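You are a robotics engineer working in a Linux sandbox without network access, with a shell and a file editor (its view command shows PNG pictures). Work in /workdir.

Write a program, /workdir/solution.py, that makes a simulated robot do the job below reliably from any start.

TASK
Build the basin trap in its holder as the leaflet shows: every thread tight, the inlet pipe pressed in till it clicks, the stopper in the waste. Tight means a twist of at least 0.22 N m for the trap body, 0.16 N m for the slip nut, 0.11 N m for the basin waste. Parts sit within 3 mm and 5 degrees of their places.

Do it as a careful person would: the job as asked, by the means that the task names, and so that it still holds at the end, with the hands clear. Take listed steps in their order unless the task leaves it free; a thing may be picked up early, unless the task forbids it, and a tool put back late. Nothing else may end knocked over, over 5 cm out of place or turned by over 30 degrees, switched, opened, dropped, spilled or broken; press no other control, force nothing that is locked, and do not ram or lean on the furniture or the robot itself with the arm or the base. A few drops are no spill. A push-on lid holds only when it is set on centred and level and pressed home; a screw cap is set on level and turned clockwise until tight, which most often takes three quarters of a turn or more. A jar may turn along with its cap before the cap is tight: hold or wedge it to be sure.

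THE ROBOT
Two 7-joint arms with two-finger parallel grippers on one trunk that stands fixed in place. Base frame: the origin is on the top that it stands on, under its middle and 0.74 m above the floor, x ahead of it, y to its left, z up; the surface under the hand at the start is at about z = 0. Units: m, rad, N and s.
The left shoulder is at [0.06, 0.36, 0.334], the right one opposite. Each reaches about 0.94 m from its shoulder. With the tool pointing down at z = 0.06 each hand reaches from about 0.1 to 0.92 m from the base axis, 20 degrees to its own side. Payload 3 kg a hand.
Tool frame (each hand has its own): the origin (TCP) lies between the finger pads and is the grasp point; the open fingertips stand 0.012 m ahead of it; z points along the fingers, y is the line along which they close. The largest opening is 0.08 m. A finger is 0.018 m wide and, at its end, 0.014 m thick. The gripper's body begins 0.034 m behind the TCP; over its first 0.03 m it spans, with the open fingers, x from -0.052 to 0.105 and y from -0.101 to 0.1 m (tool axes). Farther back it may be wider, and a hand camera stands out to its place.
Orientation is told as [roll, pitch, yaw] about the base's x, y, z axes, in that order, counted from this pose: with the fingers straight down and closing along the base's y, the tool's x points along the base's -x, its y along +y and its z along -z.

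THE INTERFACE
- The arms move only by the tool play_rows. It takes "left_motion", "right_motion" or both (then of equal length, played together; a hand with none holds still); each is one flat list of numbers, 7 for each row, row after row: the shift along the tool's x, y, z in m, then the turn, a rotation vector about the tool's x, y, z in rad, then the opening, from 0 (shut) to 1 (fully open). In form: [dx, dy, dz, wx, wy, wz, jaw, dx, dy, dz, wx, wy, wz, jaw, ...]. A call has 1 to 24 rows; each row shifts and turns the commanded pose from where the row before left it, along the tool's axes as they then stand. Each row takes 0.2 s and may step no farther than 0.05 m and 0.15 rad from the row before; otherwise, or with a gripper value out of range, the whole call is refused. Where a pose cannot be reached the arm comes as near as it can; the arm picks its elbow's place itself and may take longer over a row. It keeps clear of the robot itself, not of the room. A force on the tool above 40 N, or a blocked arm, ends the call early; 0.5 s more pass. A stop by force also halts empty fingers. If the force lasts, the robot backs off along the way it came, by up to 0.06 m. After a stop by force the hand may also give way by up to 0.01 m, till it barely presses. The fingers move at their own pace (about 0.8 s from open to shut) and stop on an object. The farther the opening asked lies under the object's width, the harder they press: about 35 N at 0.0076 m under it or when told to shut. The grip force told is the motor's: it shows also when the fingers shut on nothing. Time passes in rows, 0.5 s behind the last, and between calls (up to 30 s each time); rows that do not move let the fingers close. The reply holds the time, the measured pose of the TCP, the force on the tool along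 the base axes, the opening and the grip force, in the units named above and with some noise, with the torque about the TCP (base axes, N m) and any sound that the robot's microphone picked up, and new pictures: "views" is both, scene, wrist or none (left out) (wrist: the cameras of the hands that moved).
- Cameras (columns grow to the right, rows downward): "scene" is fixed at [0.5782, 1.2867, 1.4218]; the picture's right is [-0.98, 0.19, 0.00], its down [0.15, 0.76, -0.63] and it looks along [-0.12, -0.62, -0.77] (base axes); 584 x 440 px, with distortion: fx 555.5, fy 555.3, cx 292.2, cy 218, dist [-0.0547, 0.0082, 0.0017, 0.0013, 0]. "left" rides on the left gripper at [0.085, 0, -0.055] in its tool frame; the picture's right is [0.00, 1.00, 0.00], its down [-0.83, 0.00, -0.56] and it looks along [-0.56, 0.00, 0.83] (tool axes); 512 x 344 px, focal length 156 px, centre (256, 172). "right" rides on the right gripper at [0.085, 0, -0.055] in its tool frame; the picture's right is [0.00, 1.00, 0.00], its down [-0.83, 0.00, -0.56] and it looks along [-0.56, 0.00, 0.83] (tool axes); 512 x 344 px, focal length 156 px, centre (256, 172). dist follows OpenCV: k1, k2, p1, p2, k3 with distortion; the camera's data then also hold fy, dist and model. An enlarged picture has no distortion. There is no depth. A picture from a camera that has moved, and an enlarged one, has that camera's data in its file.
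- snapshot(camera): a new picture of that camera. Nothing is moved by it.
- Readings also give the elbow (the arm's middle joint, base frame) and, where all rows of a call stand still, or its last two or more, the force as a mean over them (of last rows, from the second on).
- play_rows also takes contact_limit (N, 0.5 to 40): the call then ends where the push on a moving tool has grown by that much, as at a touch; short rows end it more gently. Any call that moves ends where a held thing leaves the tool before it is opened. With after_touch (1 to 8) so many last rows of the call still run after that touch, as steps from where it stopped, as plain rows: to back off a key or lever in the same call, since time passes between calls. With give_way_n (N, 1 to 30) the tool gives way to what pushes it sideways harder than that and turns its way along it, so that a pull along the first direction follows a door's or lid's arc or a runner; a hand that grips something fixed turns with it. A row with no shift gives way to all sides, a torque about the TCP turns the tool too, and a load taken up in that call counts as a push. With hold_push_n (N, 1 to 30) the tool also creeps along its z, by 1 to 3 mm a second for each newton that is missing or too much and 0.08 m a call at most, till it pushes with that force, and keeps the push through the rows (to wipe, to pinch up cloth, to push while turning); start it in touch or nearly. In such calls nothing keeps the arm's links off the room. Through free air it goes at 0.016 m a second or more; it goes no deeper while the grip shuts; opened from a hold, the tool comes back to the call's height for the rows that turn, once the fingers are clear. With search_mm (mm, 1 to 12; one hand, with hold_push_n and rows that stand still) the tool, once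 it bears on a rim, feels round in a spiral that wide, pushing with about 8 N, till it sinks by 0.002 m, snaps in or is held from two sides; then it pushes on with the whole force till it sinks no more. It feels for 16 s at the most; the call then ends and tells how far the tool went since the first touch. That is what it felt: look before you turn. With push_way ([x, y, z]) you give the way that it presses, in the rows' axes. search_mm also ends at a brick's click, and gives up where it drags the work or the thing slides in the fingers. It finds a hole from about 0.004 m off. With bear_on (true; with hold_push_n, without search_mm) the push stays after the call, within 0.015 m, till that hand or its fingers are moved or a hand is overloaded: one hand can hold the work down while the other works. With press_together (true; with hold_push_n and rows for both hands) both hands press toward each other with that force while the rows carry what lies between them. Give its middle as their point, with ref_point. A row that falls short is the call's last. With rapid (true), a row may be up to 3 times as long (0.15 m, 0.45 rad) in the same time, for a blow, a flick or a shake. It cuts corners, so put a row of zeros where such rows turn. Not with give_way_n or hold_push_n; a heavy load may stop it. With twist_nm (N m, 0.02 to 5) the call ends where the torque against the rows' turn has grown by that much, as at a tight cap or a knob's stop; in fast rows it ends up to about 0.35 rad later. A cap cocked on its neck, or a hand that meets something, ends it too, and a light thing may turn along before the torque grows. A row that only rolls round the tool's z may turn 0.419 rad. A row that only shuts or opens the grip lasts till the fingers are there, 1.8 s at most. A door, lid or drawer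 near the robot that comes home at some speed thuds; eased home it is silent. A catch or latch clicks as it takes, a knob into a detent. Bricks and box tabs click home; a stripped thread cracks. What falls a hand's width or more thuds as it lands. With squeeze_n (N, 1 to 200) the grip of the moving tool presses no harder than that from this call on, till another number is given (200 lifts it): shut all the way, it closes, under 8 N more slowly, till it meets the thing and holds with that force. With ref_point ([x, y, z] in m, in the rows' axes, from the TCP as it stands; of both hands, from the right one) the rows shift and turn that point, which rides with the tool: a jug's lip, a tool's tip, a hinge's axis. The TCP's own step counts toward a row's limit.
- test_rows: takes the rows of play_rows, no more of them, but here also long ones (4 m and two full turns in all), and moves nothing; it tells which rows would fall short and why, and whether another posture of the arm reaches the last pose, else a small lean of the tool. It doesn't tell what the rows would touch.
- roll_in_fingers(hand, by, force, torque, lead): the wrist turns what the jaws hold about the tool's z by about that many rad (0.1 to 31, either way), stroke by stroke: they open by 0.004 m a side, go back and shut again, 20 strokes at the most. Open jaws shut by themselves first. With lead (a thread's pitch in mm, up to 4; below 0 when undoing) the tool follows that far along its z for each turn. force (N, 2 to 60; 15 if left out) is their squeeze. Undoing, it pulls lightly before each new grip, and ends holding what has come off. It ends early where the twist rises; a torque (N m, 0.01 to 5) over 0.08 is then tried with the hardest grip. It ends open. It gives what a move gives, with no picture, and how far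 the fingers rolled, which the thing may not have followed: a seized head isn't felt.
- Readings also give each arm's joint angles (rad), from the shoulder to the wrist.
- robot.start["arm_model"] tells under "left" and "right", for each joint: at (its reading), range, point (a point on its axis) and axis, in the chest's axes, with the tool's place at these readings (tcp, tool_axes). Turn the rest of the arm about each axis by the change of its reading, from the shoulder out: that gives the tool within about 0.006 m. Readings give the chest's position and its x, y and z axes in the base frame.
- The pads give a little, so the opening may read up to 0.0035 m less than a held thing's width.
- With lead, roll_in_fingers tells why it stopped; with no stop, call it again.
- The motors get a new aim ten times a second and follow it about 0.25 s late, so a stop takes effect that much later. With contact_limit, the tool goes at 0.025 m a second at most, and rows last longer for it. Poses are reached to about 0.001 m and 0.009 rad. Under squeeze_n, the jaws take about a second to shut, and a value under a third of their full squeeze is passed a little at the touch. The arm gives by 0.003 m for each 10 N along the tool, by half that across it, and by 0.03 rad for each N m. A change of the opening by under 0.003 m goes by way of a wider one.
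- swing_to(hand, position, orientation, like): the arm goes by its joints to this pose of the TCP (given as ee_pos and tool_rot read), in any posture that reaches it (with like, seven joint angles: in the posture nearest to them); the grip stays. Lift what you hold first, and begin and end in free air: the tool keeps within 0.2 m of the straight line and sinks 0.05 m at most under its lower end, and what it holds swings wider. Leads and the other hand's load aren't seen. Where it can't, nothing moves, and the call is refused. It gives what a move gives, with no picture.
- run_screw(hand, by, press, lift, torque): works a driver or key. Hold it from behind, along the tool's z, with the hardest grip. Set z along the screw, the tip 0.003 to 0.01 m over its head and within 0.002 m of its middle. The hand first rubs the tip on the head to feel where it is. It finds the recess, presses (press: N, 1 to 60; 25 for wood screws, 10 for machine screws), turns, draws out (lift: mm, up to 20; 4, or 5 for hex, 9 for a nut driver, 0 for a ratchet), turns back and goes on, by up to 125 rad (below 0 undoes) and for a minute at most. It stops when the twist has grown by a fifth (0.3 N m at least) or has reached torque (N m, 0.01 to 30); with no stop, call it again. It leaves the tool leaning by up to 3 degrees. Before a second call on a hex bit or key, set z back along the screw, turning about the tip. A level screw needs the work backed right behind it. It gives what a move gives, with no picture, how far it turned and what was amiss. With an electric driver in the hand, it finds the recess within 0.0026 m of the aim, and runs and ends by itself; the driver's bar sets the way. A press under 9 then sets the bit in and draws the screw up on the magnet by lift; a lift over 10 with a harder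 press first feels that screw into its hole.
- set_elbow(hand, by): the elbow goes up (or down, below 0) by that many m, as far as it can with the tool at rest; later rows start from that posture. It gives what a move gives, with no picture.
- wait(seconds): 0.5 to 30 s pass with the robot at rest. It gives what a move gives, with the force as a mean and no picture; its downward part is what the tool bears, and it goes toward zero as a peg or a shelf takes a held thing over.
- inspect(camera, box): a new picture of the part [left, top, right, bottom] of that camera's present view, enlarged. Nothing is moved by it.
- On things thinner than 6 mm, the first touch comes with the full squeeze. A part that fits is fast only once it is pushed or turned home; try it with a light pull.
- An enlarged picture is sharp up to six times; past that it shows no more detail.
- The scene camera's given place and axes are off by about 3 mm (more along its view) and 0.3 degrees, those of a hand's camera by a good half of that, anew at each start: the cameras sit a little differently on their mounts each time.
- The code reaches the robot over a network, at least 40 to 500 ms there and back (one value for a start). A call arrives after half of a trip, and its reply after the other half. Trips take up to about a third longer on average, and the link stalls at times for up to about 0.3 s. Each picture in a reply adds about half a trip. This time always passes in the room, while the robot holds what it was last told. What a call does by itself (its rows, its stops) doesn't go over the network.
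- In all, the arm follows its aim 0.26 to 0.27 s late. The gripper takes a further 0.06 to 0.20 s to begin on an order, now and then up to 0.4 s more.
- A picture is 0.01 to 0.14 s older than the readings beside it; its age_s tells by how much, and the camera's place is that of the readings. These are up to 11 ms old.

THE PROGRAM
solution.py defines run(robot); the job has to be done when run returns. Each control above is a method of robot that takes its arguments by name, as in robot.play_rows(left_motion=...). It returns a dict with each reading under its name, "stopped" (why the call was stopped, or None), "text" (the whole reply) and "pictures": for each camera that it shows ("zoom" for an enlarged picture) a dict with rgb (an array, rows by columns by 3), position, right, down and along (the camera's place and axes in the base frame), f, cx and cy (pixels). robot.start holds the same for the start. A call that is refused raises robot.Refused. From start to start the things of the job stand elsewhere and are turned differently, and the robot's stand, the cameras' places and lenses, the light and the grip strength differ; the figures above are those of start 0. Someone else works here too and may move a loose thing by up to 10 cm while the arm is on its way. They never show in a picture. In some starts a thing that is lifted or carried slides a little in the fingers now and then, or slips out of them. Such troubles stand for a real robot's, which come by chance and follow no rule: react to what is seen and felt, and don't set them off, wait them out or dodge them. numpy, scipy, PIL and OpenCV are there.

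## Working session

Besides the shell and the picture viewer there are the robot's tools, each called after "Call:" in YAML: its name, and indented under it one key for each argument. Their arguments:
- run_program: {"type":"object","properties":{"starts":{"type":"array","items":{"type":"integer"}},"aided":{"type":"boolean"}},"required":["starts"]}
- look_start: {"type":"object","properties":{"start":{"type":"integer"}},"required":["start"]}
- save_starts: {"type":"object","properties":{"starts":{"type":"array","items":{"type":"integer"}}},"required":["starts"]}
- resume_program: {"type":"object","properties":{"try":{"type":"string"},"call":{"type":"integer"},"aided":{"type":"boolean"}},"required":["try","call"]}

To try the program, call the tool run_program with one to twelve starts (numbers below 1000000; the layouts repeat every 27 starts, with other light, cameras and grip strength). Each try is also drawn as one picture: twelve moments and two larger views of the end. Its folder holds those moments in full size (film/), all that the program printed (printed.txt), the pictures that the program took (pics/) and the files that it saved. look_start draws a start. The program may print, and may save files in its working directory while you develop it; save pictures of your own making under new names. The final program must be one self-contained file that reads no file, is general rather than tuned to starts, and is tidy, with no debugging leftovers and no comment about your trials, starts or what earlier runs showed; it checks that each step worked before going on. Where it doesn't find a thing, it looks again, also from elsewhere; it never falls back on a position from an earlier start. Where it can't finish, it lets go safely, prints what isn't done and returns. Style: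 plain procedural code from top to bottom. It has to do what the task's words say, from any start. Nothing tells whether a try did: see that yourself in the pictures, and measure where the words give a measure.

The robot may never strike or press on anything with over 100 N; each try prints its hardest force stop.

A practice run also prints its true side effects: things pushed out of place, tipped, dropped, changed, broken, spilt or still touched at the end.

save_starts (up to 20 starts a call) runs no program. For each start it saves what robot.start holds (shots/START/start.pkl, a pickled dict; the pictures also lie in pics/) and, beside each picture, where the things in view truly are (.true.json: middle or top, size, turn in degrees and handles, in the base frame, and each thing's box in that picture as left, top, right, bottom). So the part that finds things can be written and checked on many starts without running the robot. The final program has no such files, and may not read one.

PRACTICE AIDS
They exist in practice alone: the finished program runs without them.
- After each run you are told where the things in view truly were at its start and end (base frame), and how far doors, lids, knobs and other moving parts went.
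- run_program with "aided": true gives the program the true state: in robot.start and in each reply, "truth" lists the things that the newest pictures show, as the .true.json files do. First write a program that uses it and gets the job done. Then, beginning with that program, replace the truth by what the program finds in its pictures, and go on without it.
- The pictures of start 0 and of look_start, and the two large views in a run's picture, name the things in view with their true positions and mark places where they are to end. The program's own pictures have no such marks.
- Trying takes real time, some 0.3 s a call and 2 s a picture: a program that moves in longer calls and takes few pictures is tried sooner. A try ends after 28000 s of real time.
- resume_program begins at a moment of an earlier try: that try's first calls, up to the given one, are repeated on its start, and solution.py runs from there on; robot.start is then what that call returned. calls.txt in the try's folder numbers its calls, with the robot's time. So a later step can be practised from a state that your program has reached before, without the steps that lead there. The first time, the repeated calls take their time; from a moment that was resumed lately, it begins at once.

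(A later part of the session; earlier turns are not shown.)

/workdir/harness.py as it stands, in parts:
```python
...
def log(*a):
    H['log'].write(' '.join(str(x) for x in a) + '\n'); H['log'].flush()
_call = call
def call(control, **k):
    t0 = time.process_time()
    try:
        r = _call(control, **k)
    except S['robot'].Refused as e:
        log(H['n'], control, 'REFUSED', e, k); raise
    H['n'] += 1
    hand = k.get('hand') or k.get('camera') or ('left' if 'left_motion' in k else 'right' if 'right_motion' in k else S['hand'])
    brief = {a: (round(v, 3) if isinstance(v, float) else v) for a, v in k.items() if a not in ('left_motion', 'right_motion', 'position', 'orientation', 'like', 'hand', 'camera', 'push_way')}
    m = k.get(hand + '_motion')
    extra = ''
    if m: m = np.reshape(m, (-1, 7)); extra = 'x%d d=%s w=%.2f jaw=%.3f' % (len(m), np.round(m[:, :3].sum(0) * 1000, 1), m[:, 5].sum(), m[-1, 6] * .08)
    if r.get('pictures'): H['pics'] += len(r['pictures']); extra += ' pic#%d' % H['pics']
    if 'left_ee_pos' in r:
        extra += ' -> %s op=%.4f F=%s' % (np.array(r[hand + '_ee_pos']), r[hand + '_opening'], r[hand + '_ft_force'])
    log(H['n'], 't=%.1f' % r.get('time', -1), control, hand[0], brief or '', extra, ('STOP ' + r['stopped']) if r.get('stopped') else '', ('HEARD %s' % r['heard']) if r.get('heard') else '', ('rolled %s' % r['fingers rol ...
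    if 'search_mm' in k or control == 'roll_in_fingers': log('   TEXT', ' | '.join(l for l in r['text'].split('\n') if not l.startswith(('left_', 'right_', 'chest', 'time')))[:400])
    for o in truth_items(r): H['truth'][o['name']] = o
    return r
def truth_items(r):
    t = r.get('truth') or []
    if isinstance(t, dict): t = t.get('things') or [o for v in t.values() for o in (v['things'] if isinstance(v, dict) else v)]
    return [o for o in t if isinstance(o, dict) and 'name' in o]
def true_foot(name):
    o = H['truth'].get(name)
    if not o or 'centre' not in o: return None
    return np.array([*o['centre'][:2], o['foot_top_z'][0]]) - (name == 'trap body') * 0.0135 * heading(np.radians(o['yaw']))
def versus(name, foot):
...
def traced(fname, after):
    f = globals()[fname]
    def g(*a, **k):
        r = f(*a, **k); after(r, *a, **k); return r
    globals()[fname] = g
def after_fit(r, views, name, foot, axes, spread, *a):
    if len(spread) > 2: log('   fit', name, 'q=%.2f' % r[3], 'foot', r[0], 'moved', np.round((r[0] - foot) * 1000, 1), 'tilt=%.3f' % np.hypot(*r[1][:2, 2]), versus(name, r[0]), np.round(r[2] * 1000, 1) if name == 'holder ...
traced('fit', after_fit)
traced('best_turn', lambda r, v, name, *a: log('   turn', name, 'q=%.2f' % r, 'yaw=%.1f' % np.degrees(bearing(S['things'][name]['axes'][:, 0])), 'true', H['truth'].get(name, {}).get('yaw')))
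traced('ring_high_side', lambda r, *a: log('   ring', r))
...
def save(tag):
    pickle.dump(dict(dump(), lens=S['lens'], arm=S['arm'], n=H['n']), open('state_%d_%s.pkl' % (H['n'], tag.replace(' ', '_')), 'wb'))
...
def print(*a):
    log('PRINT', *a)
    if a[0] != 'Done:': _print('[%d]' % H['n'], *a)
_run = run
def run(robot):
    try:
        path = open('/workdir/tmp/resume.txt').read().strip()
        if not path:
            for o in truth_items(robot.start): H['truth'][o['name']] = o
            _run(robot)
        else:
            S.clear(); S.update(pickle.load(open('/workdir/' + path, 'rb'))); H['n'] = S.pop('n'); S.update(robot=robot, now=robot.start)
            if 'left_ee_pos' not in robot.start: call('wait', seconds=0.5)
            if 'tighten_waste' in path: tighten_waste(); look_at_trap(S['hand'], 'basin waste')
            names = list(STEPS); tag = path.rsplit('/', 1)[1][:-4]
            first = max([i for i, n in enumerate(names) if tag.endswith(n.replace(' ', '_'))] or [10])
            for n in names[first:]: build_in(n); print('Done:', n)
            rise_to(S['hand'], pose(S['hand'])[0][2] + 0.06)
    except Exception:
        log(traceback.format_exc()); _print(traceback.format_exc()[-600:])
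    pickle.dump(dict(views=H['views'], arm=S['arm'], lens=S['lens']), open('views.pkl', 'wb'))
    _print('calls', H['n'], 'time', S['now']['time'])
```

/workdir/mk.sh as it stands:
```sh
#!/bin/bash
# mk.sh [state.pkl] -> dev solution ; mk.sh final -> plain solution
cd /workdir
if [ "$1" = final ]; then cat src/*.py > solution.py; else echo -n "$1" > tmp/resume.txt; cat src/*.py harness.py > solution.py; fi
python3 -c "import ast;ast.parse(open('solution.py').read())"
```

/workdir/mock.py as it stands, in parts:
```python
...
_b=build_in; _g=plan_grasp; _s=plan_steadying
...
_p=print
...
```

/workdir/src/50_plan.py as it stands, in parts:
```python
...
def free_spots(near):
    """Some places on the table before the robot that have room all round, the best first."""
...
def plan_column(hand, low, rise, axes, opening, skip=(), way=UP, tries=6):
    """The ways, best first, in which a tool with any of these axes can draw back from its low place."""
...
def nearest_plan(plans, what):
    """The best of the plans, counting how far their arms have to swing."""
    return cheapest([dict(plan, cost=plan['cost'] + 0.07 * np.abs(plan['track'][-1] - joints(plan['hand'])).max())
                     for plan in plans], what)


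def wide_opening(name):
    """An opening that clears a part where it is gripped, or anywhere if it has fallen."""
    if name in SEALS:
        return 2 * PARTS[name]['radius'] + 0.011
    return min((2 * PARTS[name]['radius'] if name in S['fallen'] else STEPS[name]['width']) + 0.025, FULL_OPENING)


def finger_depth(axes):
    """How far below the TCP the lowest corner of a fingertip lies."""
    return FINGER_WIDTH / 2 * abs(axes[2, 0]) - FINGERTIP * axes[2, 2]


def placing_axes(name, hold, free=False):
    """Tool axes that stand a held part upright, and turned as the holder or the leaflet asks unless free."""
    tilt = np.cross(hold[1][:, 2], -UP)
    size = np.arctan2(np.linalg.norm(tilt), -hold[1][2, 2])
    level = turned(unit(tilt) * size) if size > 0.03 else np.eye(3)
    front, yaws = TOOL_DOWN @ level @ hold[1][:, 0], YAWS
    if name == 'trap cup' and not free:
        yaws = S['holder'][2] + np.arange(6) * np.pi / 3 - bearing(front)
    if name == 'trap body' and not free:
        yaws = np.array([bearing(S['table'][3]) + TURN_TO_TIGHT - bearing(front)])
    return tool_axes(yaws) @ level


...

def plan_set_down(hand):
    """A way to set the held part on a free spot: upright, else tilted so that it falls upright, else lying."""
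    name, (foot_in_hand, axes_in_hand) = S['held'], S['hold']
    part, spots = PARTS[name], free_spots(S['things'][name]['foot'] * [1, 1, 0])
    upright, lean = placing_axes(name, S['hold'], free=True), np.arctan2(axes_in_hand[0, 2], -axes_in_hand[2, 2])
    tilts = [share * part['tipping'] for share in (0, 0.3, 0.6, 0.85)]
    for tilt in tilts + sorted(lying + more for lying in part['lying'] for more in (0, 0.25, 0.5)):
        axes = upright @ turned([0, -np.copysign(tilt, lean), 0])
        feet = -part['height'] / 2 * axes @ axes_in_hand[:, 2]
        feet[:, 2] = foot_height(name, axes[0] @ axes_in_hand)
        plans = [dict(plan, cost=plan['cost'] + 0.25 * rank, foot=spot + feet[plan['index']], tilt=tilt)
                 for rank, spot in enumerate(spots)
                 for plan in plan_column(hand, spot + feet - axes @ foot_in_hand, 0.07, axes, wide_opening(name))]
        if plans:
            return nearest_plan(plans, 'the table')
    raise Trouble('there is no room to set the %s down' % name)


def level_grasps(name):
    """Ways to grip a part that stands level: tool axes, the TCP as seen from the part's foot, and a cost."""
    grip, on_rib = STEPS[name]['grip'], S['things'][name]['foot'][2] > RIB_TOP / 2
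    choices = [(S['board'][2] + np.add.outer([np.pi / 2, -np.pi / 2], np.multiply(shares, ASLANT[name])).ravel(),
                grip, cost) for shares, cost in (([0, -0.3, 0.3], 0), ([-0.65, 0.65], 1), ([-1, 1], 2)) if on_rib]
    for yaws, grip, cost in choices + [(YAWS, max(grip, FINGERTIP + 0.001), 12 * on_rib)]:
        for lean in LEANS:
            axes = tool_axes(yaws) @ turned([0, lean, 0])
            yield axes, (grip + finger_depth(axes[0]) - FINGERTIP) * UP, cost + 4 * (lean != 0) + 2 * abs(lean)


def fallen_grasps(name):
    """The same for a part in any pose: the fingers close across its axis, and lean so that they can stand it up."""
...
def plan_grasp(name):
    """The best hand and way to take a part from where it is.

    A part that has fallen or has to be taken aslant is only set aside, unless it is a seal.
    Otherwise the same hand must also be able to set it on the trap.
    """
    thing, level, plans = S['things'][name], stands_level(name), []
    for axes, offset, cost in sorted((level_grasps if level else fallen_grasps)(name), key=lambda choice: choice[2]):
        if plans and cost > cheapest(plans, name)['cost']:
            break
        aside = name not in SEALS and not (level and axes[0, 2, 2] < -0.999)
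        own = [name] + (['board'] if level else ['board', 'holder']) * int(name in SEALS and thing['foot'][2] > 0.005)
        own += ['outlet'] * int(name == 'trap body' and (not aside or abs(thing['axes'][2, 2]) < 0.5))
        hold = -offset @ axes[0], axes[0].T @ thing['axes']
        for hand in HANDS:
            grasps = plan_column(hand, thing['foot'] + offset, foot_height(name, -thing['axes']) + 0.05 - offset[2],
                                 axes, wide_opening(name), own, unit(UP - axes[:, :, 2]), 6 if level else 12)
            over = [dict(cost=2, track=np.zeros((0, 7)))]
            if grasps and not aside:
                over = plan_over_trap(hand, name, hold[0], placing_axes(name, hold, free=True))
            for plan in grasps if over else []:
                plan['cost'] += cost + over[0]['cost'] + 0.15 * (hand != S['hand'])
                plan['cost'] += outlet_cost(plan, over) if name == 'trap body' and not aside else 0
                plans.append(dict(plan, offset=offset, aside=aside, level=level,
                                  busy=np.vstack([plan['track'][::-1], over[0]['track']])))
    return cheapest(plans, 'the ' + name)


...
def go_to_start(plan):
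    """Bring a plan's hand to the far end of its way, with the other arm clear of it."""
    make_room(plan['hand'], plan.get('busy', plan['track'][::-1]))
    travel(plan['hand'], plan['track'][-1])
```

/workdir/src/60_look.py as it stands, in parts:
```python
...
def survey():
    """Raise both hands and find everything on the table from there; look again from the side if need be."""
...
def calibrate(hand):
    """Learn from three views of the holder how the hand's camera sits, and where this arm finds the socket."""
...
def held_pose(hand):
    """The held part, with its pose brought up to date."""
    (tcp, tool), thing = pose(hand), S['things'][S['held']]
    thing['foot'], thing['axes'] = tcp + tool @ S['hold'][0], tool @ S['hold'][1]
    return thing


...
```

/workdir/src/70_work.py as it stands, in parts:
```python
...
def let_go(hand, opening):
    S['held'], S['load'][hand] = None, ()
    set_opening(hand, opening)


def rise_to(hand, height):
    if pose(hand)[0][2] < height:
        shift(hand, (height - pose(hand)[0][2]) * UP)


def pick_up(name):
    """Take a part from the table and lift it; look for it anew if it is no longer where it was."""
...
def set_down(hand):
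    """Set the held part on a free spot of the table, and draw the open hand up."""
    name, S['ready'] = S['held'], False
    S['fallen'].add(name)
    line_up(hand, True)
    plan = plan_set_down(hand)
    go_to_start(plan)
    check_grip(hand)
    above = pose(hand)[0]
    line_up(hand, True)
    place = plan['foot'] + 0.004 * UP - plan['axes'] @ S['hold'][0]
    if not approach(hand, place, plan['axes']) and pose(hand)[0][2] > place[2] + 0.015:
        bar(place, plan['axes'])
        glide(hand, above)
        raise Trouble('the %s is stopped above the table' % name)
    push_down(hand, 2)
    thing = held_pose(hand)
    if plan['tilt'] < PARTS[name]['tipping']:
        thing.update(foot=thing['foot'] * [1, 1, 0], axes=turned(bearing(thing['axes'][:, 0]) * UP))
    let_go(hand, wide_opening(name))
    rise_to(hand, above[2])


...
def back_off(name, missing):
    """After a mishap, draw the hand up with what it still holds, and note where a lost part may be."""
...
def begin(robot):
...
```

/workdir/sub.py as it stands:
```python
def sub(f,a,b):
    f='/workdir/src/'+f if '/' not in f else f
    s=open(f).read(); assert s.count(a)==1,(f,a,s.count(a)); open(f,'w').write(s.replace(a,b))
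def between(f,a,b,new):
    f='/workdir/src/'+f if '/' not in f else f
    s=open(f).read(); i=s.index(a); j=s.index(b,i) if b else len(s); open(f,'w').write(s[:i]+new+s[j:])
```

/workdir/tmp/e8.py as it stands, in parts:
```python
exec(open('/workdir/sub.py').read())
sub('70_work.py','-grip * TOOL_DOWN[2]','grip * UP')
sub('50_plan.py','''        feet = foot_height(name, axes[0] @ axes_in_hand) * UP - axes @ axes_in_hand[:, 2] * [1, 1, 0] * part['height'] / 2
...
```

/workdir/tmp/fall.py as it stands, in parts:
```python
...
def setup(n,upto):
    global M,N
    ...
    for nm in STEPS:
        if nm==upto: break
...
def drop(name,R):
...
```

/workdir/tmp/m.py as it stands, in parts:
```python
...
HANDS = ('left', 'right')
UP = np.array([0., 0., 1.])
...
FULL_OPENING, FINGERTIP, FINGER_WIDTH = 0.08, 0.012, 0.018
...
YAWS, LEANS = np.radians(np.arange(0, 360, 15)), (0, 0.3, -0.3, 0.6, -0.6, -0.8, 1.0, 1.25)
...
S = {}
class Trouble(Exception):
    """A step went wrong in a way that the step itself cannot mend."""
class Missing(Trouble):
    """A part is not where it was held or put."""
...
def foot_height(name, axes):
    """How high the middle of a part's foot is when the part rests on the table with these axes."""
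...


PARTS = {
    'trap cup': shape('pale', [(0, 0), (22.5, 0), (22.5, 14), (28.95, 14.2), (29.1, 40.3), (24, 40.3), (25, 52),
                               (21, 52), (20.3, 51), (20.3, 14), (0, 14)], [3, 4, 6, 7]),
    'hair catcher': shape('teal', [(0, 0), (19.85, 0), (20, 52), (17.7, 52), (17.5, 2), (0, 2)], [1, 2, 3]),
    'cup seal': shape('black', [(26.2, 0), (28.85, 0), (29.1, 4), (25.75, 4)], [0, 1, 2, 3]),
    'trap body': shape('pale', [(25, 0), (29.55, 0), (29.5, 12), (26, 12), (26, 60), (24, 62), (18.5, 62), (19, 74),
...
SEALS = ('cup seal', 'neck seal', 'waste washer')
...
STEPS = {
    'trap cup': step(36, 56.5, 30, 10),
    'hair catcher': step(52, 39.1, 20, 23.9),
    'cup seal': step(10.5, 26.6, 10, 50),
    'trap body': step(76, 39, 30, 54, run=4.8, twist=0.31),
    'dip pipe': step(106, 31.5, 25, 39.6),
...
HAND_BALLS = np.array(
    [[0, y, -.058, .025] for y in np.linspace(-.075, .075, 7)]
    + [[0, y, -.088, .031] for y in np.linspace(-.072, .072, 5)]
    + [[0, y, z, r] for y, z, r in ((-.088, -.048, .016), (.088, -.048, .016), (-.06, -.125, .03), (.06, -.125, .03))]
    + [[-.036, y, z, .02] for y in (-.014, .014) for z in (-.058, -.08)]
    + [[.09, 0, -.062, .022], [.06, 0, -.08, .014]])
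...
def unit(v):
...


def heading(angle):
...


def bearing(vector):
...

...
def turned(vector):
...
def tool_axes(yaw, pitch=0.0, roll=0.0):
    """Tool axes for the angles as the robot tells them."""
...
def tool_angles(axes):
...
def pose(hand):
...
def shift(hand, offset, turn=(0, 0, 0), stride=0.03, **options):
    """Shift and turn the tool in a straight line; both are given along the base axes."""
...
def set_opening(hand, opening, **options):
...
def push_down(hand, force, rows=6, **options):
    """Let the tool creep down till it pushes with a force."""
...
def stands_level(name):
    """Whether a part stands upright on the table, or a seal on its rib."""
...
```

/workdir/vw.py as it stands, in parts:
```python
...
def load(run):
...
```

```bash
cd /workdir && cat > tmp/e9.py <<'EOF'
exec(open('/workdir/sub.py').read())
between('50_plan.py','def fallen_grasps','def plan_grasp','''def fallen_grasps(name):
    """The same for a part in any pose: the fingers close across its axis, and lean so that they can stand it up.

    Where there is no room for that, they take it askew by its middle.
    """
    foot, axis, part = S['things'][name]['foot'], S['things'][name]['axes'][:, 2], PARTS[name]
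    height, width = part['height'], 2 * part['radius']
    grip = np.clip(height - 0.034, 0.006, 0.018) if axis[2] < -0.33 else min(STEPS[name]['grip'], height - 0.004)
    for yaw in bearing(axis) + YAWS[::2]:
        skew = np.arcsin(min(abs(heading(yaw + np.pi / 2) @ axis), 0.999))
        span = min((width + FINGER_WIDTH * np.sin(skew)) / np.cos(skew), width * np.cos(skew) + height * np.sin(skew))
        if skew > 0.1 and (span > FULL_OPENING - 0.007 or name in SEALS):
            continue
        for lean in (0, 0.3, -0.3, -0.5, 0.6, 0.8, 1.0):
            axes = tool_axes(yaw) @ turned([0, lean, 0])
            release = np.arctan2(axis @ axes[:, 0], -axis @ axes[:, 2])
            cost = 4 * max(release - 0.9, -0.5 - release, 0) + 0.7 * abs(lean) + 0.5 * abs(release)
            offset = (0 if name in SEALS else grip if skew < 0.1 else height / 2) * axis
            offset[2] = max(offset[2], finger_depth(axes) + 0.0015 - (0 if name in SEALS else foot[2]))
            yield axes[None], offset, cost + 8 * (skew > 0.1) + 4 * skew
            if name not in SEALS and skew < 0.1:
                yield axes[None], offset + 0.006 * UP, cost + 0.5


''')
between('50_plan.py','def wide_opening','def finger_depth','''def wide_opening(name):
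    """An opening that clears a part where it is gripped, or anywhere if it has fallen."""
    if name in SEALS:
        return 2 * PARTS[name]['radius'] + 0.011
    return FULL_OPENING if name in S['fallen'] else min(STEPS[name]['width'] + 0.025, FULL_OPENING)


''')
EOF
python3 tmp/e9.py; (OMP_NUM_THREADS=1 python3 tmp/fall.py 0 1 2 3 4 5 6 7 8 9 > tmp/o1 & OMP_NUM_THREADS=1 python3 tmp/fall.py 10 11 12 13 14 15 16 17 18 19 > tmp/o2; wait) 2>&1; cat tmp/o1 tmp/o2
```

```text
0  5 9 5 18 5 4 9 11
1  8 7 5 5 8 9 7 23
2  5 6 5 5 6 3 17 8
3  16 6 6 5 8 8 3 10
4  5 6 [body [ 0.46 -0.03] y71 seal0.14] 7 6 3 4 8
5  7 7 5 16 5 4 13 23
6  11 [catcher [0.23 0.21] y26 cup0.12] 8 8 6 5 7 14
7  6 21 5 5 5 15 5 14
8  4 11 5 18 9 15 5 29
9  4 17 11 7 7 6 3 21
78 80
10  5 8 5 13 17 6 21 9
11  6 7 5 17 7 3 5 10
12  5 10 7 5 6 5 7 10
13  13 10 10 7 6 15 7 11
14  6 16 5 9 5 9 22 8
15  7 6 7 23 5 5 3 12
16  6 [catcher [ 0.42 -0.03] y-67 pipe0.08] 10 18 17 5 4 12
17  6 9 5 8 8 16 [waste [0.09 0.05] y-112 outlet0.16] 20
18  5 6 16 5 9 7 4 8
19  4 19 7 8 8 5 6 8
78 80
```

```bash
cd /workdir && cat > tmp/e10.py <<'EOF'
exec(open('/workdir/sub.py').read())
between('50_plan.py','def wide_opening','def finger_depth','''def wide_opening(name):
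    """An opening that clears a part where it is gripped."""
    return 2 * PARTS[name]['radius'] + 0.011 if name in SEALS else min(STEPS[name]['width'] + 0.025, FULL_OPENING)


''')
sub('50_plan.py','''    thing, level, plans = S['things'][name], stands_level(name), []
''','''    thing, level, plans = S['things'][name], stands_level(name), []
    opening = wide_opening(name) if level or name in SEALS else FULL_OPENING
''')
sub('50_plan.py','''axes, wide_opening(name), own, unit(''','''axes, opening, own, unit(''')
sub('50_plan.py','''0.07, axes, wide_opening(name))]''','''0.07, axes, FULL_OPENING)]''')
sub('70_work.py','''    let_go(hand, wide_opening(name))
    rise_to(hand, above[2])''','''    let_go(hand, plan['opening'])
    rise_to(hand, above[2])''')
sub('70_work.py','''        let_go(hand, wide_opening(name))
    if np.linalg.norm((pose''','''        let_go(hand, max(wide_opening(name), S['now'][hand + '_opening']))
    if np.linalg.norm((pose''')
EOF
python3 tmp/e10.py; cat src/*.py mock.py > tmp/m.py; (OMP_NUM_THREADS=1 F=1 python3 tmp/m.py 1 3 > tmp/o1 & OMP_NUM_THREADS=1 F=1 python3 tmp/m.py 2 4 > tmp/o2; wait) 2>&1; cut -c1-1500 tmp/o1 tmp/o2
```

```text
Still running in the background as job /tmp/bash_jobs.1000/31deba5743c0 (pid 6191).
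```

```bash
cd /workdir && cat > tmp/e11.py <<'EOF'
exec(open('/workdir/sub.py').read())
H='/workdir/harness.py'
sub(H,'''def true_foot(name):
    o = H['truth'].get(name)
    if not o or 'centre' not in o: return None
''','''def true_foot(name):
    o = H['truth'].get(name)
    if not o or 'centre' not in o or 'foot_top_z' not in o: return None
''')
sub(H,'''def after_fit(r, views, name, foot, axes, spread, *a):
    if len(spread) > 2: log(''','''def after_fit(r, views, name, foot, axes, spread, *a, **k):
    if len(spread) > 2 and not H.get('quiet'): log(''')
sub(H,'''traced('best_turn',''','''_likely = likely_fits
def likely_fits(view, name, *a, **k):
    H['quiet'] = True; t0 = time.process_time(); r = _likely(view, name, *a, **k); H['quiet'] = False
    log('   likely', name, ' '.join('%.2f/%.0f' % (f[3], np.degrees(np.arccos(np.clip(f[1][2, 2], -1, 1)))) for f in r), 'cpu %.1f' % (time.process_time() - t0)); return r
traced('fit_fallen', lambda r, v, name, *a: log('   fallen', name, 'q=%.2f' % r[3], 'mid', r[0] + r[1][:, 2] * PARTS[name]['height'] / 2, 'axis', np.round(r[1][:, 2], 2), 'TRUE', {k: v for k, v in H['truth'].get(name, {}).items() if k not in ('name', 'box')}))
traced('plan_set_down', lambda p, hand: log('   setdown', p['foot'], 'tilt=%.2f cost=%.2f' % (p['tilt'], p['cost']), 'angles', tool_angles(p['axes'])))
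traced('best_turn',''')
sub(H,'''        if not path:
''','''        if os.path.exists('/workdir/tmp/exp.py'):
            for o in truth_items(robot.start): H['truth'][o['name']] = o
            exec(open('/workdir/tmp/exp.py').read(), globals()); experiment(robot, path)
        elif not path:
''')
sub(H,"H['n'] = S.pop('n'); S.update(robot=robot, now=robot.start)","H['n'] = S.pop('n'); S.update(robot=robot, now=robot.start); S.setdefault('fallen', set()); S.setdefault('ready', True)")
sub(H,'''def call(control, **k):
    t0 = time.process_time()
    try:
        r = _call(control, **k)
''','''def call(control, **k):
    t0 = time.process_time()
    try:
        r = _call(control, **k)
    except Missing as e:
        H['n'] += 1; r = S['now']; log(H['n'], 't=%.1f' % r['time'], control, 'SLIP', S['held'], r[S['hand'] + '_ee_pos'], r.get('heard')); raise
''')
EOF
python3 tmp/e11.py
cat > exp_drop.py <<'EOF'
def throw(hand, lean, height):
    name = S['held']; spot = free_spots(held_pose(hand)['foot'] * [1, 1, 0])[0]
    axes = tool_axes(YAWS) @ turned([0, lean, 0])
    foot = spot + (foot_height(name, axes[0] @ S['hold'][1]) + height) * UP
    go_to_start(nearest_plan(plan_column(hand, foot - axes @ S['hold'][0], 0.0, axes, 0.08), 'throw'))
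    place = held_pose(hand)['foot']; let_go(hand, 0.08); shift(hand, 0.03 * UP)
    S['last seen'][name] = place * [1, 1, 0]; del S['things'][name]; S['fallen'].add(name)
def fetch(name):
    S['barred'] = []
    for _ in range(8):
        try:
            if not S['held']: pick_up(name)
            if S['ready']: return True
            set_down(S['hand'])
        except Trouble as trouble:
            print('Trying again:', trouble); back_off(name, isinstance(trouble, Missing))
def experiment(robot, path):
    begin(robot); survey()
    for hand in HANDS: calibrate(hand)
    R = np.random.default_rng(int(robot.start['left_ee_pos'][0] * 1e4))
    names = list(STEPS); names = [names[i] for i in R.permutation(11)]
    for name in [n for n in names if n not in SEALS][:5] + [n for n in names if n in SEALS][:1]:
        log('== exp', name); save('exp_' + name)
        if not fetch(name): print('FAILED first', name); continue
        lean, height = R.uniform(1.0, 1.5), R.uniform(0.05, 0.09)
        throw(S['hand'], lean, height); log('== thrown', name, lean, height); save('thrown_' + name); t = S['now']['time']
        if fetch(name): set_down(S['hand']); print('ok', name, round(S['now']['time'] - t))
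        else: print('FAILED', name)
EOF
sleep 120; cut -c1-1500 tmp/o1 tmp/o2
```

```text
1 t=1188 cpu=445  l1.1 <cup66> r3.4L3/t0c1 l0.9 r1.8 <catcher90> r24.3L5/t90c3 l6.1/t14c2 l0.7 r3.2 <seal0> r2.7 r1.4 <body94> r6.4L3/t0c2 r2.3 r1.0 <pipe88> r5.2L8/t0c1 r1.3 r2.6 <seal0> r7.3L3 r0.7 <nut90> r9.5/t90c1 l4.5L5/t17c1 l0.7 r0.9 <pipe180> r11.3L5/t98c1 l5.5L5/t0c5 l1.1 r0.9 <washer0> l0.9 l1.7 <waste73> l15.1L6/t0c1 l0.7 [l240 2.2] r1.4 <stopper180> r12.9L3/t133c1 l8.3L3/t133c0 l8.1L3/t133c0 l8.1L3/t133c0 l8.1L3/t133c0 l8.1L3/t133c0 l8.1L3/t133c0 l8.1L3/t133c0 l8.1L3/t133c0 l8.1L3/t133c0 l8.1L3/t133c0 ['waste stopper Stopped: the waste stopper could not be built in. Not done: waste stopper.']
2 t=1112 cpu=441  r2.1 <cup180> l12.2L5/t94c2 l7.5L3/t12c2 l1.6 l0.9 <catcher90> l16.6/t14c7 l0.9 l3.2 <seal0> l1.6 l1.1 <body94> l5.6L3/t0c1 l1.1 l0.9 <pipe88> l4.5L3/t0c1 l0.9 l3.3 <seal0> r8.3L3 r0.9 <nut90> r18.8/t49c1 l1.1 r8.1L6/t0c2 r0.7 <pipe69> r4.7L3/t15c2 r0.7 r1.4 <washer0> r2.8 r0.7 <waste73> l6.9L3/t23c3 l0.8 [l210 1.8] r0.7 <stopper180> r12.0L3/t133c1 l8.6L5/t133c1 l8.1L3/t133c0 l8.1L3/t133c0 l8.1L3/t133c0 l8.1L3/t133c0 l8.1L3/t133c0 l8.1L3/t133c0 l8.1L3/t133c0 l8.1L3/t133c0 l8.1L3/t133c0 ['waste stopper Stopped: the waste stopper could not be built in. Not done: waste stopper.']
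```

```bash
cd /workdir && kill -- -$(cat /tmp/bash_jobs.1000/31deba5743c0/pid) 2>/dev/null; cat > tmp/e12.py <<'EOF'
exec(open('/workdir/sub.py').read())
between('50_plan.py','def plan_set_down','def level_grasps','''def plan_set_down(hand):
    """A way to set the held part on a free spot: upright, else so that it tips upright, else lying."""
    name, (foot_in_hand, axes_in_hand) = S['held'], S['hold']
    part, spots = PARTS[name], free_spots(S['things'][name]['foot'] * [1, 1, 0])
    upright, lean = placing_axes(name, S['hold'], free=True), np.arctan2(axes_in_hand[0, 2], -axes_in_hand[2, 2])
    choices = [(share * part['tipping'], gap) for gap in (0, 0.014) for share in (0, 0.3, 0.6, 0.85)]
    for tilt, gap in choices + sorted((lying + more, 0) for lying in part['lying'] for more in (0, 0.25, 0.5)):
        axes = upright @ turned([0, -np.copysign(tilt, lean), 0])
        feet = -part['height'] / 2 * axes @ axes_in_hand[:, 2]
        feet[:, 2] = foot_height(name, axes[0] @ axes_in_hand) + gap
        if above_table(feet[0] - axes[0] @ foot_in_hand, axes[0]):
            plans = [dict(plan, cost=plan['cost'] + 0.25 * rank, foot=spot + feet[plan['index']], tilt=tilt, gap=gap)
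                     for rank, spot in enumerate(spots)
                     for plan in plan_column(hand, spot + feet - axes @ foot_in_hand, 0.07, axes, FULL_OPENING)]
            if plans:
                return nearest_plan(plans, 'the table')
    raise Trouble('there is no room to set the %s down' % name)


''')
sub('50_plan.py','''def placing_axes''','''def above_table(place, axes):
    """Whether the gripper's body clears the table in this pose."""
    return place[2] + (HAND_BALLS[:, :3] @ axes[2] - HAND_BALLS[:, 3]).min() > 0.005


def placing_axes''')
sub('50_plan.py','''            cost = 4 * max(release - 0.9, -0.5 - release, 0) + 0.7 * abs(lean) + 0.5 * abs(release)
''','''            short = max(release - 1.1, -0.65 - release, 0)
            cost = 4 * short + 10 * (short > 0.85 * part['tipping']) + 0.7 * abs(lean) + abs(release)
''')
sub('50_plan.py','''            break
        aside =''','''            break
        if not above_table(thing['foot'] + offset, axes[0]):
            continue
        aside =''')
sub('70_work.py','''    push_down(hand, 2)
    thing = held_pose(hand)''','''    if not plan['gap']:
        push_down(hand, 2)
    thing = held_pose(hand)''')
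sub('70_work.py','''plan['foot'] + 0.004 * UP -''','''plan['foot'] + (0 if plan['gap'] else 0.004) * UP -''')
EOF
python3 tmp/e12.py; cat > tmp/fall2.py <<'EOF'
exec(open('/workdir/tmp/fall.py').read().split("if __name__")[0])
import cProfile,pstats
for n in map(int,sys.argv[2:]):
    R=np.random.default_rng(n); name=sys.argv[1]; setup(n,name); drop(name,R); M.name=name; S['socket']=dict.fromkeys(HANDS,np.append(S['holder'][:2],0)); t0=time.time()
    try: _b(name)
    except Trouble as e: M.line+=' FAIL'
    _p(n,M.line,M.notes[-2:],'cpu %.0f'%(time.time()-t0),flush=True)
EOF
(OMP_NUM_THREADS=1 timeout 500 python3 tmp/fall2.py "waste stopper" 0 1 2 3 4 5 > tmp/o1 & OMP_NUM_THREADS=1 timeout 500 python3 tmp/fall2.py "inlet pipe" 0 1 2 3 4 5 > tmp/o2; wait) 2>&1; cut -c1-300 tmp/o1 tmp/o2
```

```text
0  l13.3L10/t43c2 l2.6 ['no truth slip nut', 'no truth waste stopper'] cpu 7
1  r20.6L3/t133c1 r8.6L5/t43c6 l0.9 [] cpu 13
2  l9.9L5/t43c5 l0.8 [] cpu 8
3  l32.1L8/t133c0 l8.2L5/t43c5 l0.7 [] cpu 24
4  l29.6L6/t133c0 r9.0L5/t43c6 l0.9 [] cpu 23
5  l29.8L6/t133c1 l21.5L3/t133c1 l20.0/t133c1 r11.6L5/t43c6 l0.9 [] cpu 35
0  l3.9L6/t0c1 r0.9 ['no truth slip nut', 'no truth waste stopper'] cpu 10
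1  r4.5L8/t0c1 r1.1 [] cpu 8
2  r15.1L3/t0c3 r0.7 [] cpu 15
3  r3.9L6/t0c1 l0.9 [] cpu 9
4  l18.1L5/t0c1 l0.7 [] cpu 15
5  r4.9/t0c5 r0.7 [] cpu 8
```

```bash
cd /workdir; cp exp_drop.py tmp/exp.py; ./mk.sh
```

```text
(no output)
```

Call:
run_program:
  starts: [1,2]
  aided: true

```text
start 1: the program ran to its end; ended at 73 s after 42 calls; force stops 0; side effects: none; picture: runs/038_start1/film.png
truly, at the start (base frame, m): trap cup middle [0.253, -0.115, 0.026], turned -91.0 degrees; hair catcher middle [0.077, 0.16, 0.026], turned 68.0 degrees; cup seal middle [0.263, 0.233, 0.02], turned -95.0 degrees; dip pipe middle [0.406, -0.308, 0.055], turned -12.0 degrees; neck seal middle [0.256, 0.158, 0.021], turned -95.0 degrees; waste washer middle [0.25, 0.088, 0.02], turned -95.0 degrees; waste stopper middle [0.156, 0.08, 0.014], turned -79.0 degrees; trap body middle [0.37, 0.341, 0.037], turned 124.0 degrees; slip nut middle [0.483, 0.051, 0.012], turned 156.0 degrees; inlet pipe middle [0.493, -0.259, 0.024], turned 58.0 degrees; basin waste middle [0.1, -0.166, 0.019], turned -88.0 degrees; trap leaflet middle [0.675, -0.088, 0.133], turned -83.0 degrees; seal board middle [0.257, 0.163, 0.009], turned -95.0 degrees
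truly, at the end (base frame, m): trap cup middle [0.253, -0.115, 0.026], turned -91.0 degrees; hair catcher middle [0.077, 0.16, 0.026], turned 68.0 degrees; cup seal middle [0.263, 0.233, 0.02], turned -95.0 degrees; dip pipe middle [0.406, -0.308, 0.055], turned -12.0 degrees; neck seal middle [0.256, 0.158, 0.021], turned -95.0 degrees; waste washer middle [0.25, 0.088, 0.02], turned -95.0 degrees; waste stopper middle [0.156, 0.08, 0.014], turned -79.0 degrees; trap body middle [0.37, 0.341, 0.037], turned 124.0 degrees; slip nut middle [0.483, 0.051, 0.012], turned 156.0 degrees; inlet pipe middle [0.493, -0.259, 0.024], turned 58.0 degrees; basin waste middle [0.1, -0.166, 0.019], turned -88.0 degrees; seal board middle [0.257, 0.163, 0.009], turned -95.0 degrees; trap leaflet middle [0.675, -0.088, 0.133], turned -83.0 degrees
 in plan_grasp
    over = plan_over_trap(hand, name, hold[0], placing_axes(name, hold, free=True))
  File "solution.py", line 1133, in plan_over_trap
    plans = plan_column(hand, rest - axes @ foot_in_hand, trap_top() + (0.03 if name in SEALS else 0.022) - rest[2],
                        axes, wide_opening(name), S['built'] + ['holder', 'outlet'])
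  File "solution.py", line 1084, in plan_column
    cost = (np.maximum(awkwardness(hand, track[0]), awkwardness(hand, q)) + 1000 * np.maximum(0.04 - gap, 0) ** 2
                                         ~~~~~^^^
IndexError: list index out of range

calls 42 time 72.5

start 2: the program ran to its end; ended at 75 s after 41 calls; force stops 0; side effects: none; picture: runs/038_start2/film.png
truly, at the start (base frame, m): trap cup middle [0.419, 0.173, 0.026], turned 87.0 degrees; hair catcher middle [0.482, 0.262, 0.026], turned -72.0 degrees; cup seal middle [0.441, 0.442, 0.02], turned -137.0 degrees; dip pipe middle [0.188, -0.152, 0.055], turned -128.0 degrees; neck seal middle [0.386, 0.39, 0.021], turned -137.0 degrees; waste washer middle [0.335, 0.342, 0.02], turned -137.0 degrees; waste stopper middle [0.383, 0.018, 0.014], turned -104.0 degrees; trap body middle [0.69, 0.285, 0.037], turned -121.0 degrees; slip nut middle [0.201, 0.17, 0.012], turned -109.0 degrees; inlet pipe middle [0.081, 0.208, 0.024], turned -18.0 degrees; basin waste middle [0.238, 0.019, 0.019], turned 123.0 degrees; trap leaflet middle [0.583, -0.05, 0.133], turned -122.0 degrees; seal board middle [0.39, 0.394, 0.009], turned -137.0 degrees
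truly, at the end (base frame, m): trap cup middle [0.419, 0.173, 0.026], turned 87.0 degrees; hair catcher middle [0.482, 0.262, 0.026], turned -72.0 degrees; cup seal middle [0.441, 0.442, 0.02], turned -137.0 degrees; dip pipe middle [0.188, -0.152, 0.055], turned -128.0 degrees; neck seal middle [0.386, 0.39, 0.021], turned -137.0 degrees; waste washer middle [0.335, 0.342, 0.02], turned -137.0 degrees; waste stopper middle [0.383, 0.018, 0.014], turned -104.0 degrees; trap body middle [0.69, 0.285, 0.037], turned -121.0 degrees; slip nut middle [0.201, 0.17, 0.012], turned -109.0 degrees; inlet pipe middle [0.081, 0.208, 0.024], turned -18.0 degrees; basin waste middle [0.238, 0.019, 0.019], turned 123.0 degrees; seal board middle [0.39, 0.394, 0.009], turned -137.0 degrees; trap leaflet middle [0.583, -0.05, 0.133], turned -122.0 degrees
 in plan_grasp
    over = plan_over_trap(hand, name, hold[0], placing_axes(name, hold, free=True))
  File "solution.py", line 1133, in plan_over_trap
    plans = plan_column(hand, rest - axes @ foot_in_hand, trap_top() + (0.03 if name in SEALS else 0.022) - rest[2],
                        axes, wide_opening(name), S['built'] + ['holder', 'outlet'])
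  File "solution.py", line 1084, in plan_column
    cost = (np.maximum(awkwardness(hand, track[0]), awkwardness(hand, q)) + 1000 * np.maximum(0.04 - gap, 0) ** 2
                                         ~~~~~^^^
IndexError: list index out of range

calls 41 time 74.3
```

```bash
cd /workdir && cat > exp_drop.py <<'EOF'
def throw(hand, lean, height):
    name = S['held']; spot = free_spots(held_pose(hand)['foot'] * [1, 1, 0])[0]
    axes = tool_axes(YAWS) @ turned([0, lean, 0])
    foot = spot + (foot_height(name, axes[0] @ S['hold'][1]) + height) * UP
    go_to_start(nearest_plan(plan_column(hand, foot - axes @ S['hold'][0], 0.0, axes, 0.08), 'throw'))
    set_opening(hand, 0.08); call('wait', seconds=1)
_put = put_on
def put_on(hand, name):
    if name in H['throw']:
        H['throw'].remove(name); R = H['R']; lean, height = R.uniform(1.0, 1.5), R.uniform(0.05, 0.09)
        log('== throw', name, lean, height); throw(hand, lean, height)
        raise Missing('thrown ' + name)
    _put(hand, name)
_back = back_off
def back_off(name, missing):
    _back(name, missing); save('after_' + name)
def experiment(robot, path):
    H['R'] = R = np.random.default_rng(int(robot.start['left_ee_pos'][0] * 1e4))
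    names = list(STEPS); H['throw'] = set(names[int(R.integers(2))::2]) if False else set(names[::2] if robot.start['left_ee_pos'][1] > THRESH else names[1::2])
    _run(robot)
EOF
python3 - <<'EOF'
import pickle
v=[pickle.load(open(f'/workdir/shots/{n}/start.pkl','rb'))['left_ee_pos'][1] for n in (1,2)]; print(v)
open('/workdir/tmp/exp.py','w').write('THRESH=%f\n'%(sum(v)/2)+open('/workdir/exp_drop.py').read())
EOF
./mk.sh
```

```text
[0.3093, 0.4958]
```

Call:
run_program:
  starts: [1,2]
  aided: true

```text
start 1: the program ran to its end; ended at 1732 s after 783 calls; force stops 1, the hardest at 64 N; side effects: none; picture: runs/039_start1/film.png
truly, at the start (base frame, m): trap cup middle [0.253, -0.115, 0.026], turned -91.0 degrees; hair catcher middle [0.077, 0.16, 0.026], turned 68.0 degrees; cup seal middle [0.263, 0.233, 0.02], turned -95.0 degrees; dip pipe middle [0.406, -0.308, 0.055], turned -12.0 degrees; neck seal middle [0.256, 0.158, 0.021], turned -95.0 degrees; waste washer middle [0.25, 0.088, 0.02], turned -95.0 degrees; waste stopper middle [0.156, 0.08, 0.014], turned -79.0 degrees; trap body middle [0.37, 0.341, 0.037], turned 124.0 degrees; slip nut middle [0.483, 0.051, 0.012], turned 156.0 degrees; inlet pipe middle [0.493, -0.259, 0.024], turned 58.0 degrees; basin waste middle [0.1, -0.166, 0.019], turned -88.0 degrees; trap leaflet middle [0.675, -0.088, 0.133], turned -83.0 degrees; seal board middle [0.257, 0.163, 0.009], turned -95.0 degrees
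truly, at the end (base frame, m): trap cup middle [0.34, -0.05, 0.036], turned -90.0 degrees; cup seal middle [0.339, -0.05, 0.052], turned -162.0 degrees; dip pipe middle [0.339, -0.05, 0.095], turned 2.0 degrees; waste washer middle [0.34, -0.05, 0.171], turned -134.0 degrees; waste stopper middle [0.156, 0.08, 0.014], turned -79.0 degrees; trap body middle [0.339, -0.063, 0.091], turned -90.0 degrees; slip nut middle [0.34, -0.05, 0.13], turned -67.0 degrees; inlet pipe middle [0.339, -0.049, 0.158], turned -128.0 degrees; basin waste middle [0.207, -0.162, 0.025], turned 77.0 degrees; trap leaflet middle [0.675, -0.088, 0.133], turned -83.0 degrees; seal board middle [0.257, 0.163, 0.009], turned -95.0 degrees
[86] Trying again: no arm can reach throw
[168] Trying again: the cup seal hangs on the rim
[210] Trying again: the cup seal hangs on the rim
[254] Trying again: the cup seal hangs on the rim
[296] Trying again: the cup seal hangs on the rim
[341] Trying again: the cup seal hangs on the rim
[382] Trying again: thrown trap body
[514] Trying again: thrown neck seal
[627] Trying again: thrown inlet pipe
[735] Trying again: thrown basin waste
[771] Trying again: no arm can reach the basin waste
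[772] Trying again: no arm can reach the basin waste
[773] Trying again: no arm can reach the basin waste
[774] Trying again: no arm can reach the basin waste
[775] Trying again: no arm can reach the basin waste
[776] Trying again: no arm can reach the basin waste
[777] Trying again: no arm can reach the basin waste
[778] Trying again: no arm can reach the basin waste
[779] Trying again: no arm can reach the basin waste
[780] Trying again: no arm can reach the basin waste
[781] Trying again: no arm can reach the basin waste
[782] Stopped: the basin waste could not be built in. Not done: basin waste, waste stopper.
calls 783 time 1731.7

start 2: the program ran to its end; ended at 843 s after 253 calls; force stops 0; side effects: bt cup on the floor; picture: runs/039_start2/film.png
truly, at the start (base frame, m): trap cup middle [0.419, 0.173, 0.026], turned 87.0 degrees; hair catcher middle [0.482, 0.262, 0.026], turned -72.0 degrees; cup seal middle [0.441, 0.442, 0.02], turned -137.0 degrees; dip pipe middle [0.188, -0.152, 0.055], turned -128.0 degrees; neck seal middle [0.386, 0.39, 0.021], turned -137.0 degrees; waste washer middle [0.335, 0.342, 0.02], turned -137.0 degrees; waste stopper middle [0.383, 0.018, 0.014], turned -104.0 degrees; trap body middle [0.69, 0.285, 0.037], turned -121.0 degrees; slip nut middle [0.201, 0.17, 0.012], turned -109.0 degrees; inlet pipe middle [0.081, 0.208, 0.024], turned -18.0 degrees; basin waste middle [0.238, 0.019, 0.019], turned 123.0 degrees; trap leaflet middle [0.583, -0.05, 0.133], turned -122.0 degrees; seal board middle [0.39, 0.394, 0.009], turned -137.0 degrees
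truly, at the end (base frame, m): hair catcher middle [0.488, 0.261, 0.026], turned -74.0 degrees; cup seal middle [0.441, 0.442, 0.02], turned -137.0 degrees; dip pipe middle [0.188, -0.152, 0.055], turned -128.0 degrees; neck seal middle [0.386, 0.39, 0.021], turned -137.0 degrees; waste washer middle [0.335, 0.342, 0.02], turned -137.0 degrees; waste stopper middle [0.383, 0.018, 0.014], turned -104.0 degrees; trap body middle [0.69, 0.285, 0.037], turned -121.0 degrees; slip nut middle [0.201, 0.17, 0.012], turned -109.0 degrees; inlet pipe middle [0.081, 0.208, 0.024], turned -18.0 degrees; basin waste middle [0.238, 0.019, 0.019], turned 123.0 degrees; seal board middle [0.39, 0.394, 0.009], turned -137.0 degrees
[56] Trying again: thrown trap cup
[171] Trying again: the trap cup cannot be gripped
[242] Trying again: no arm can reach the trap cup
[243] Trying again: no arm can reach the trap cup
[244] Trying again: no arm can reach the trap cup
[245] Trying again: no arm can reach the trap cup
[246] Trying again: no arm can reach the trap cup
[247] Trying again: no arm can reach the trap cup
[248] Trying again: no arm can reach the trap cup
[249] Trying again: no arm can reach the trap cup
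[250] Trying again: no arm can reach the trap cup
[251] Trying again: no arm can reach the trap cup
[252] Stopped: the trap cup could not be built in. Not done: trap cup, hair catcher, cup seal, trap body, dip pipe, neck seal, slip nut, inlet pipe, waste washer, basin waste, waste stopper.
calls 253 time 842.8
```

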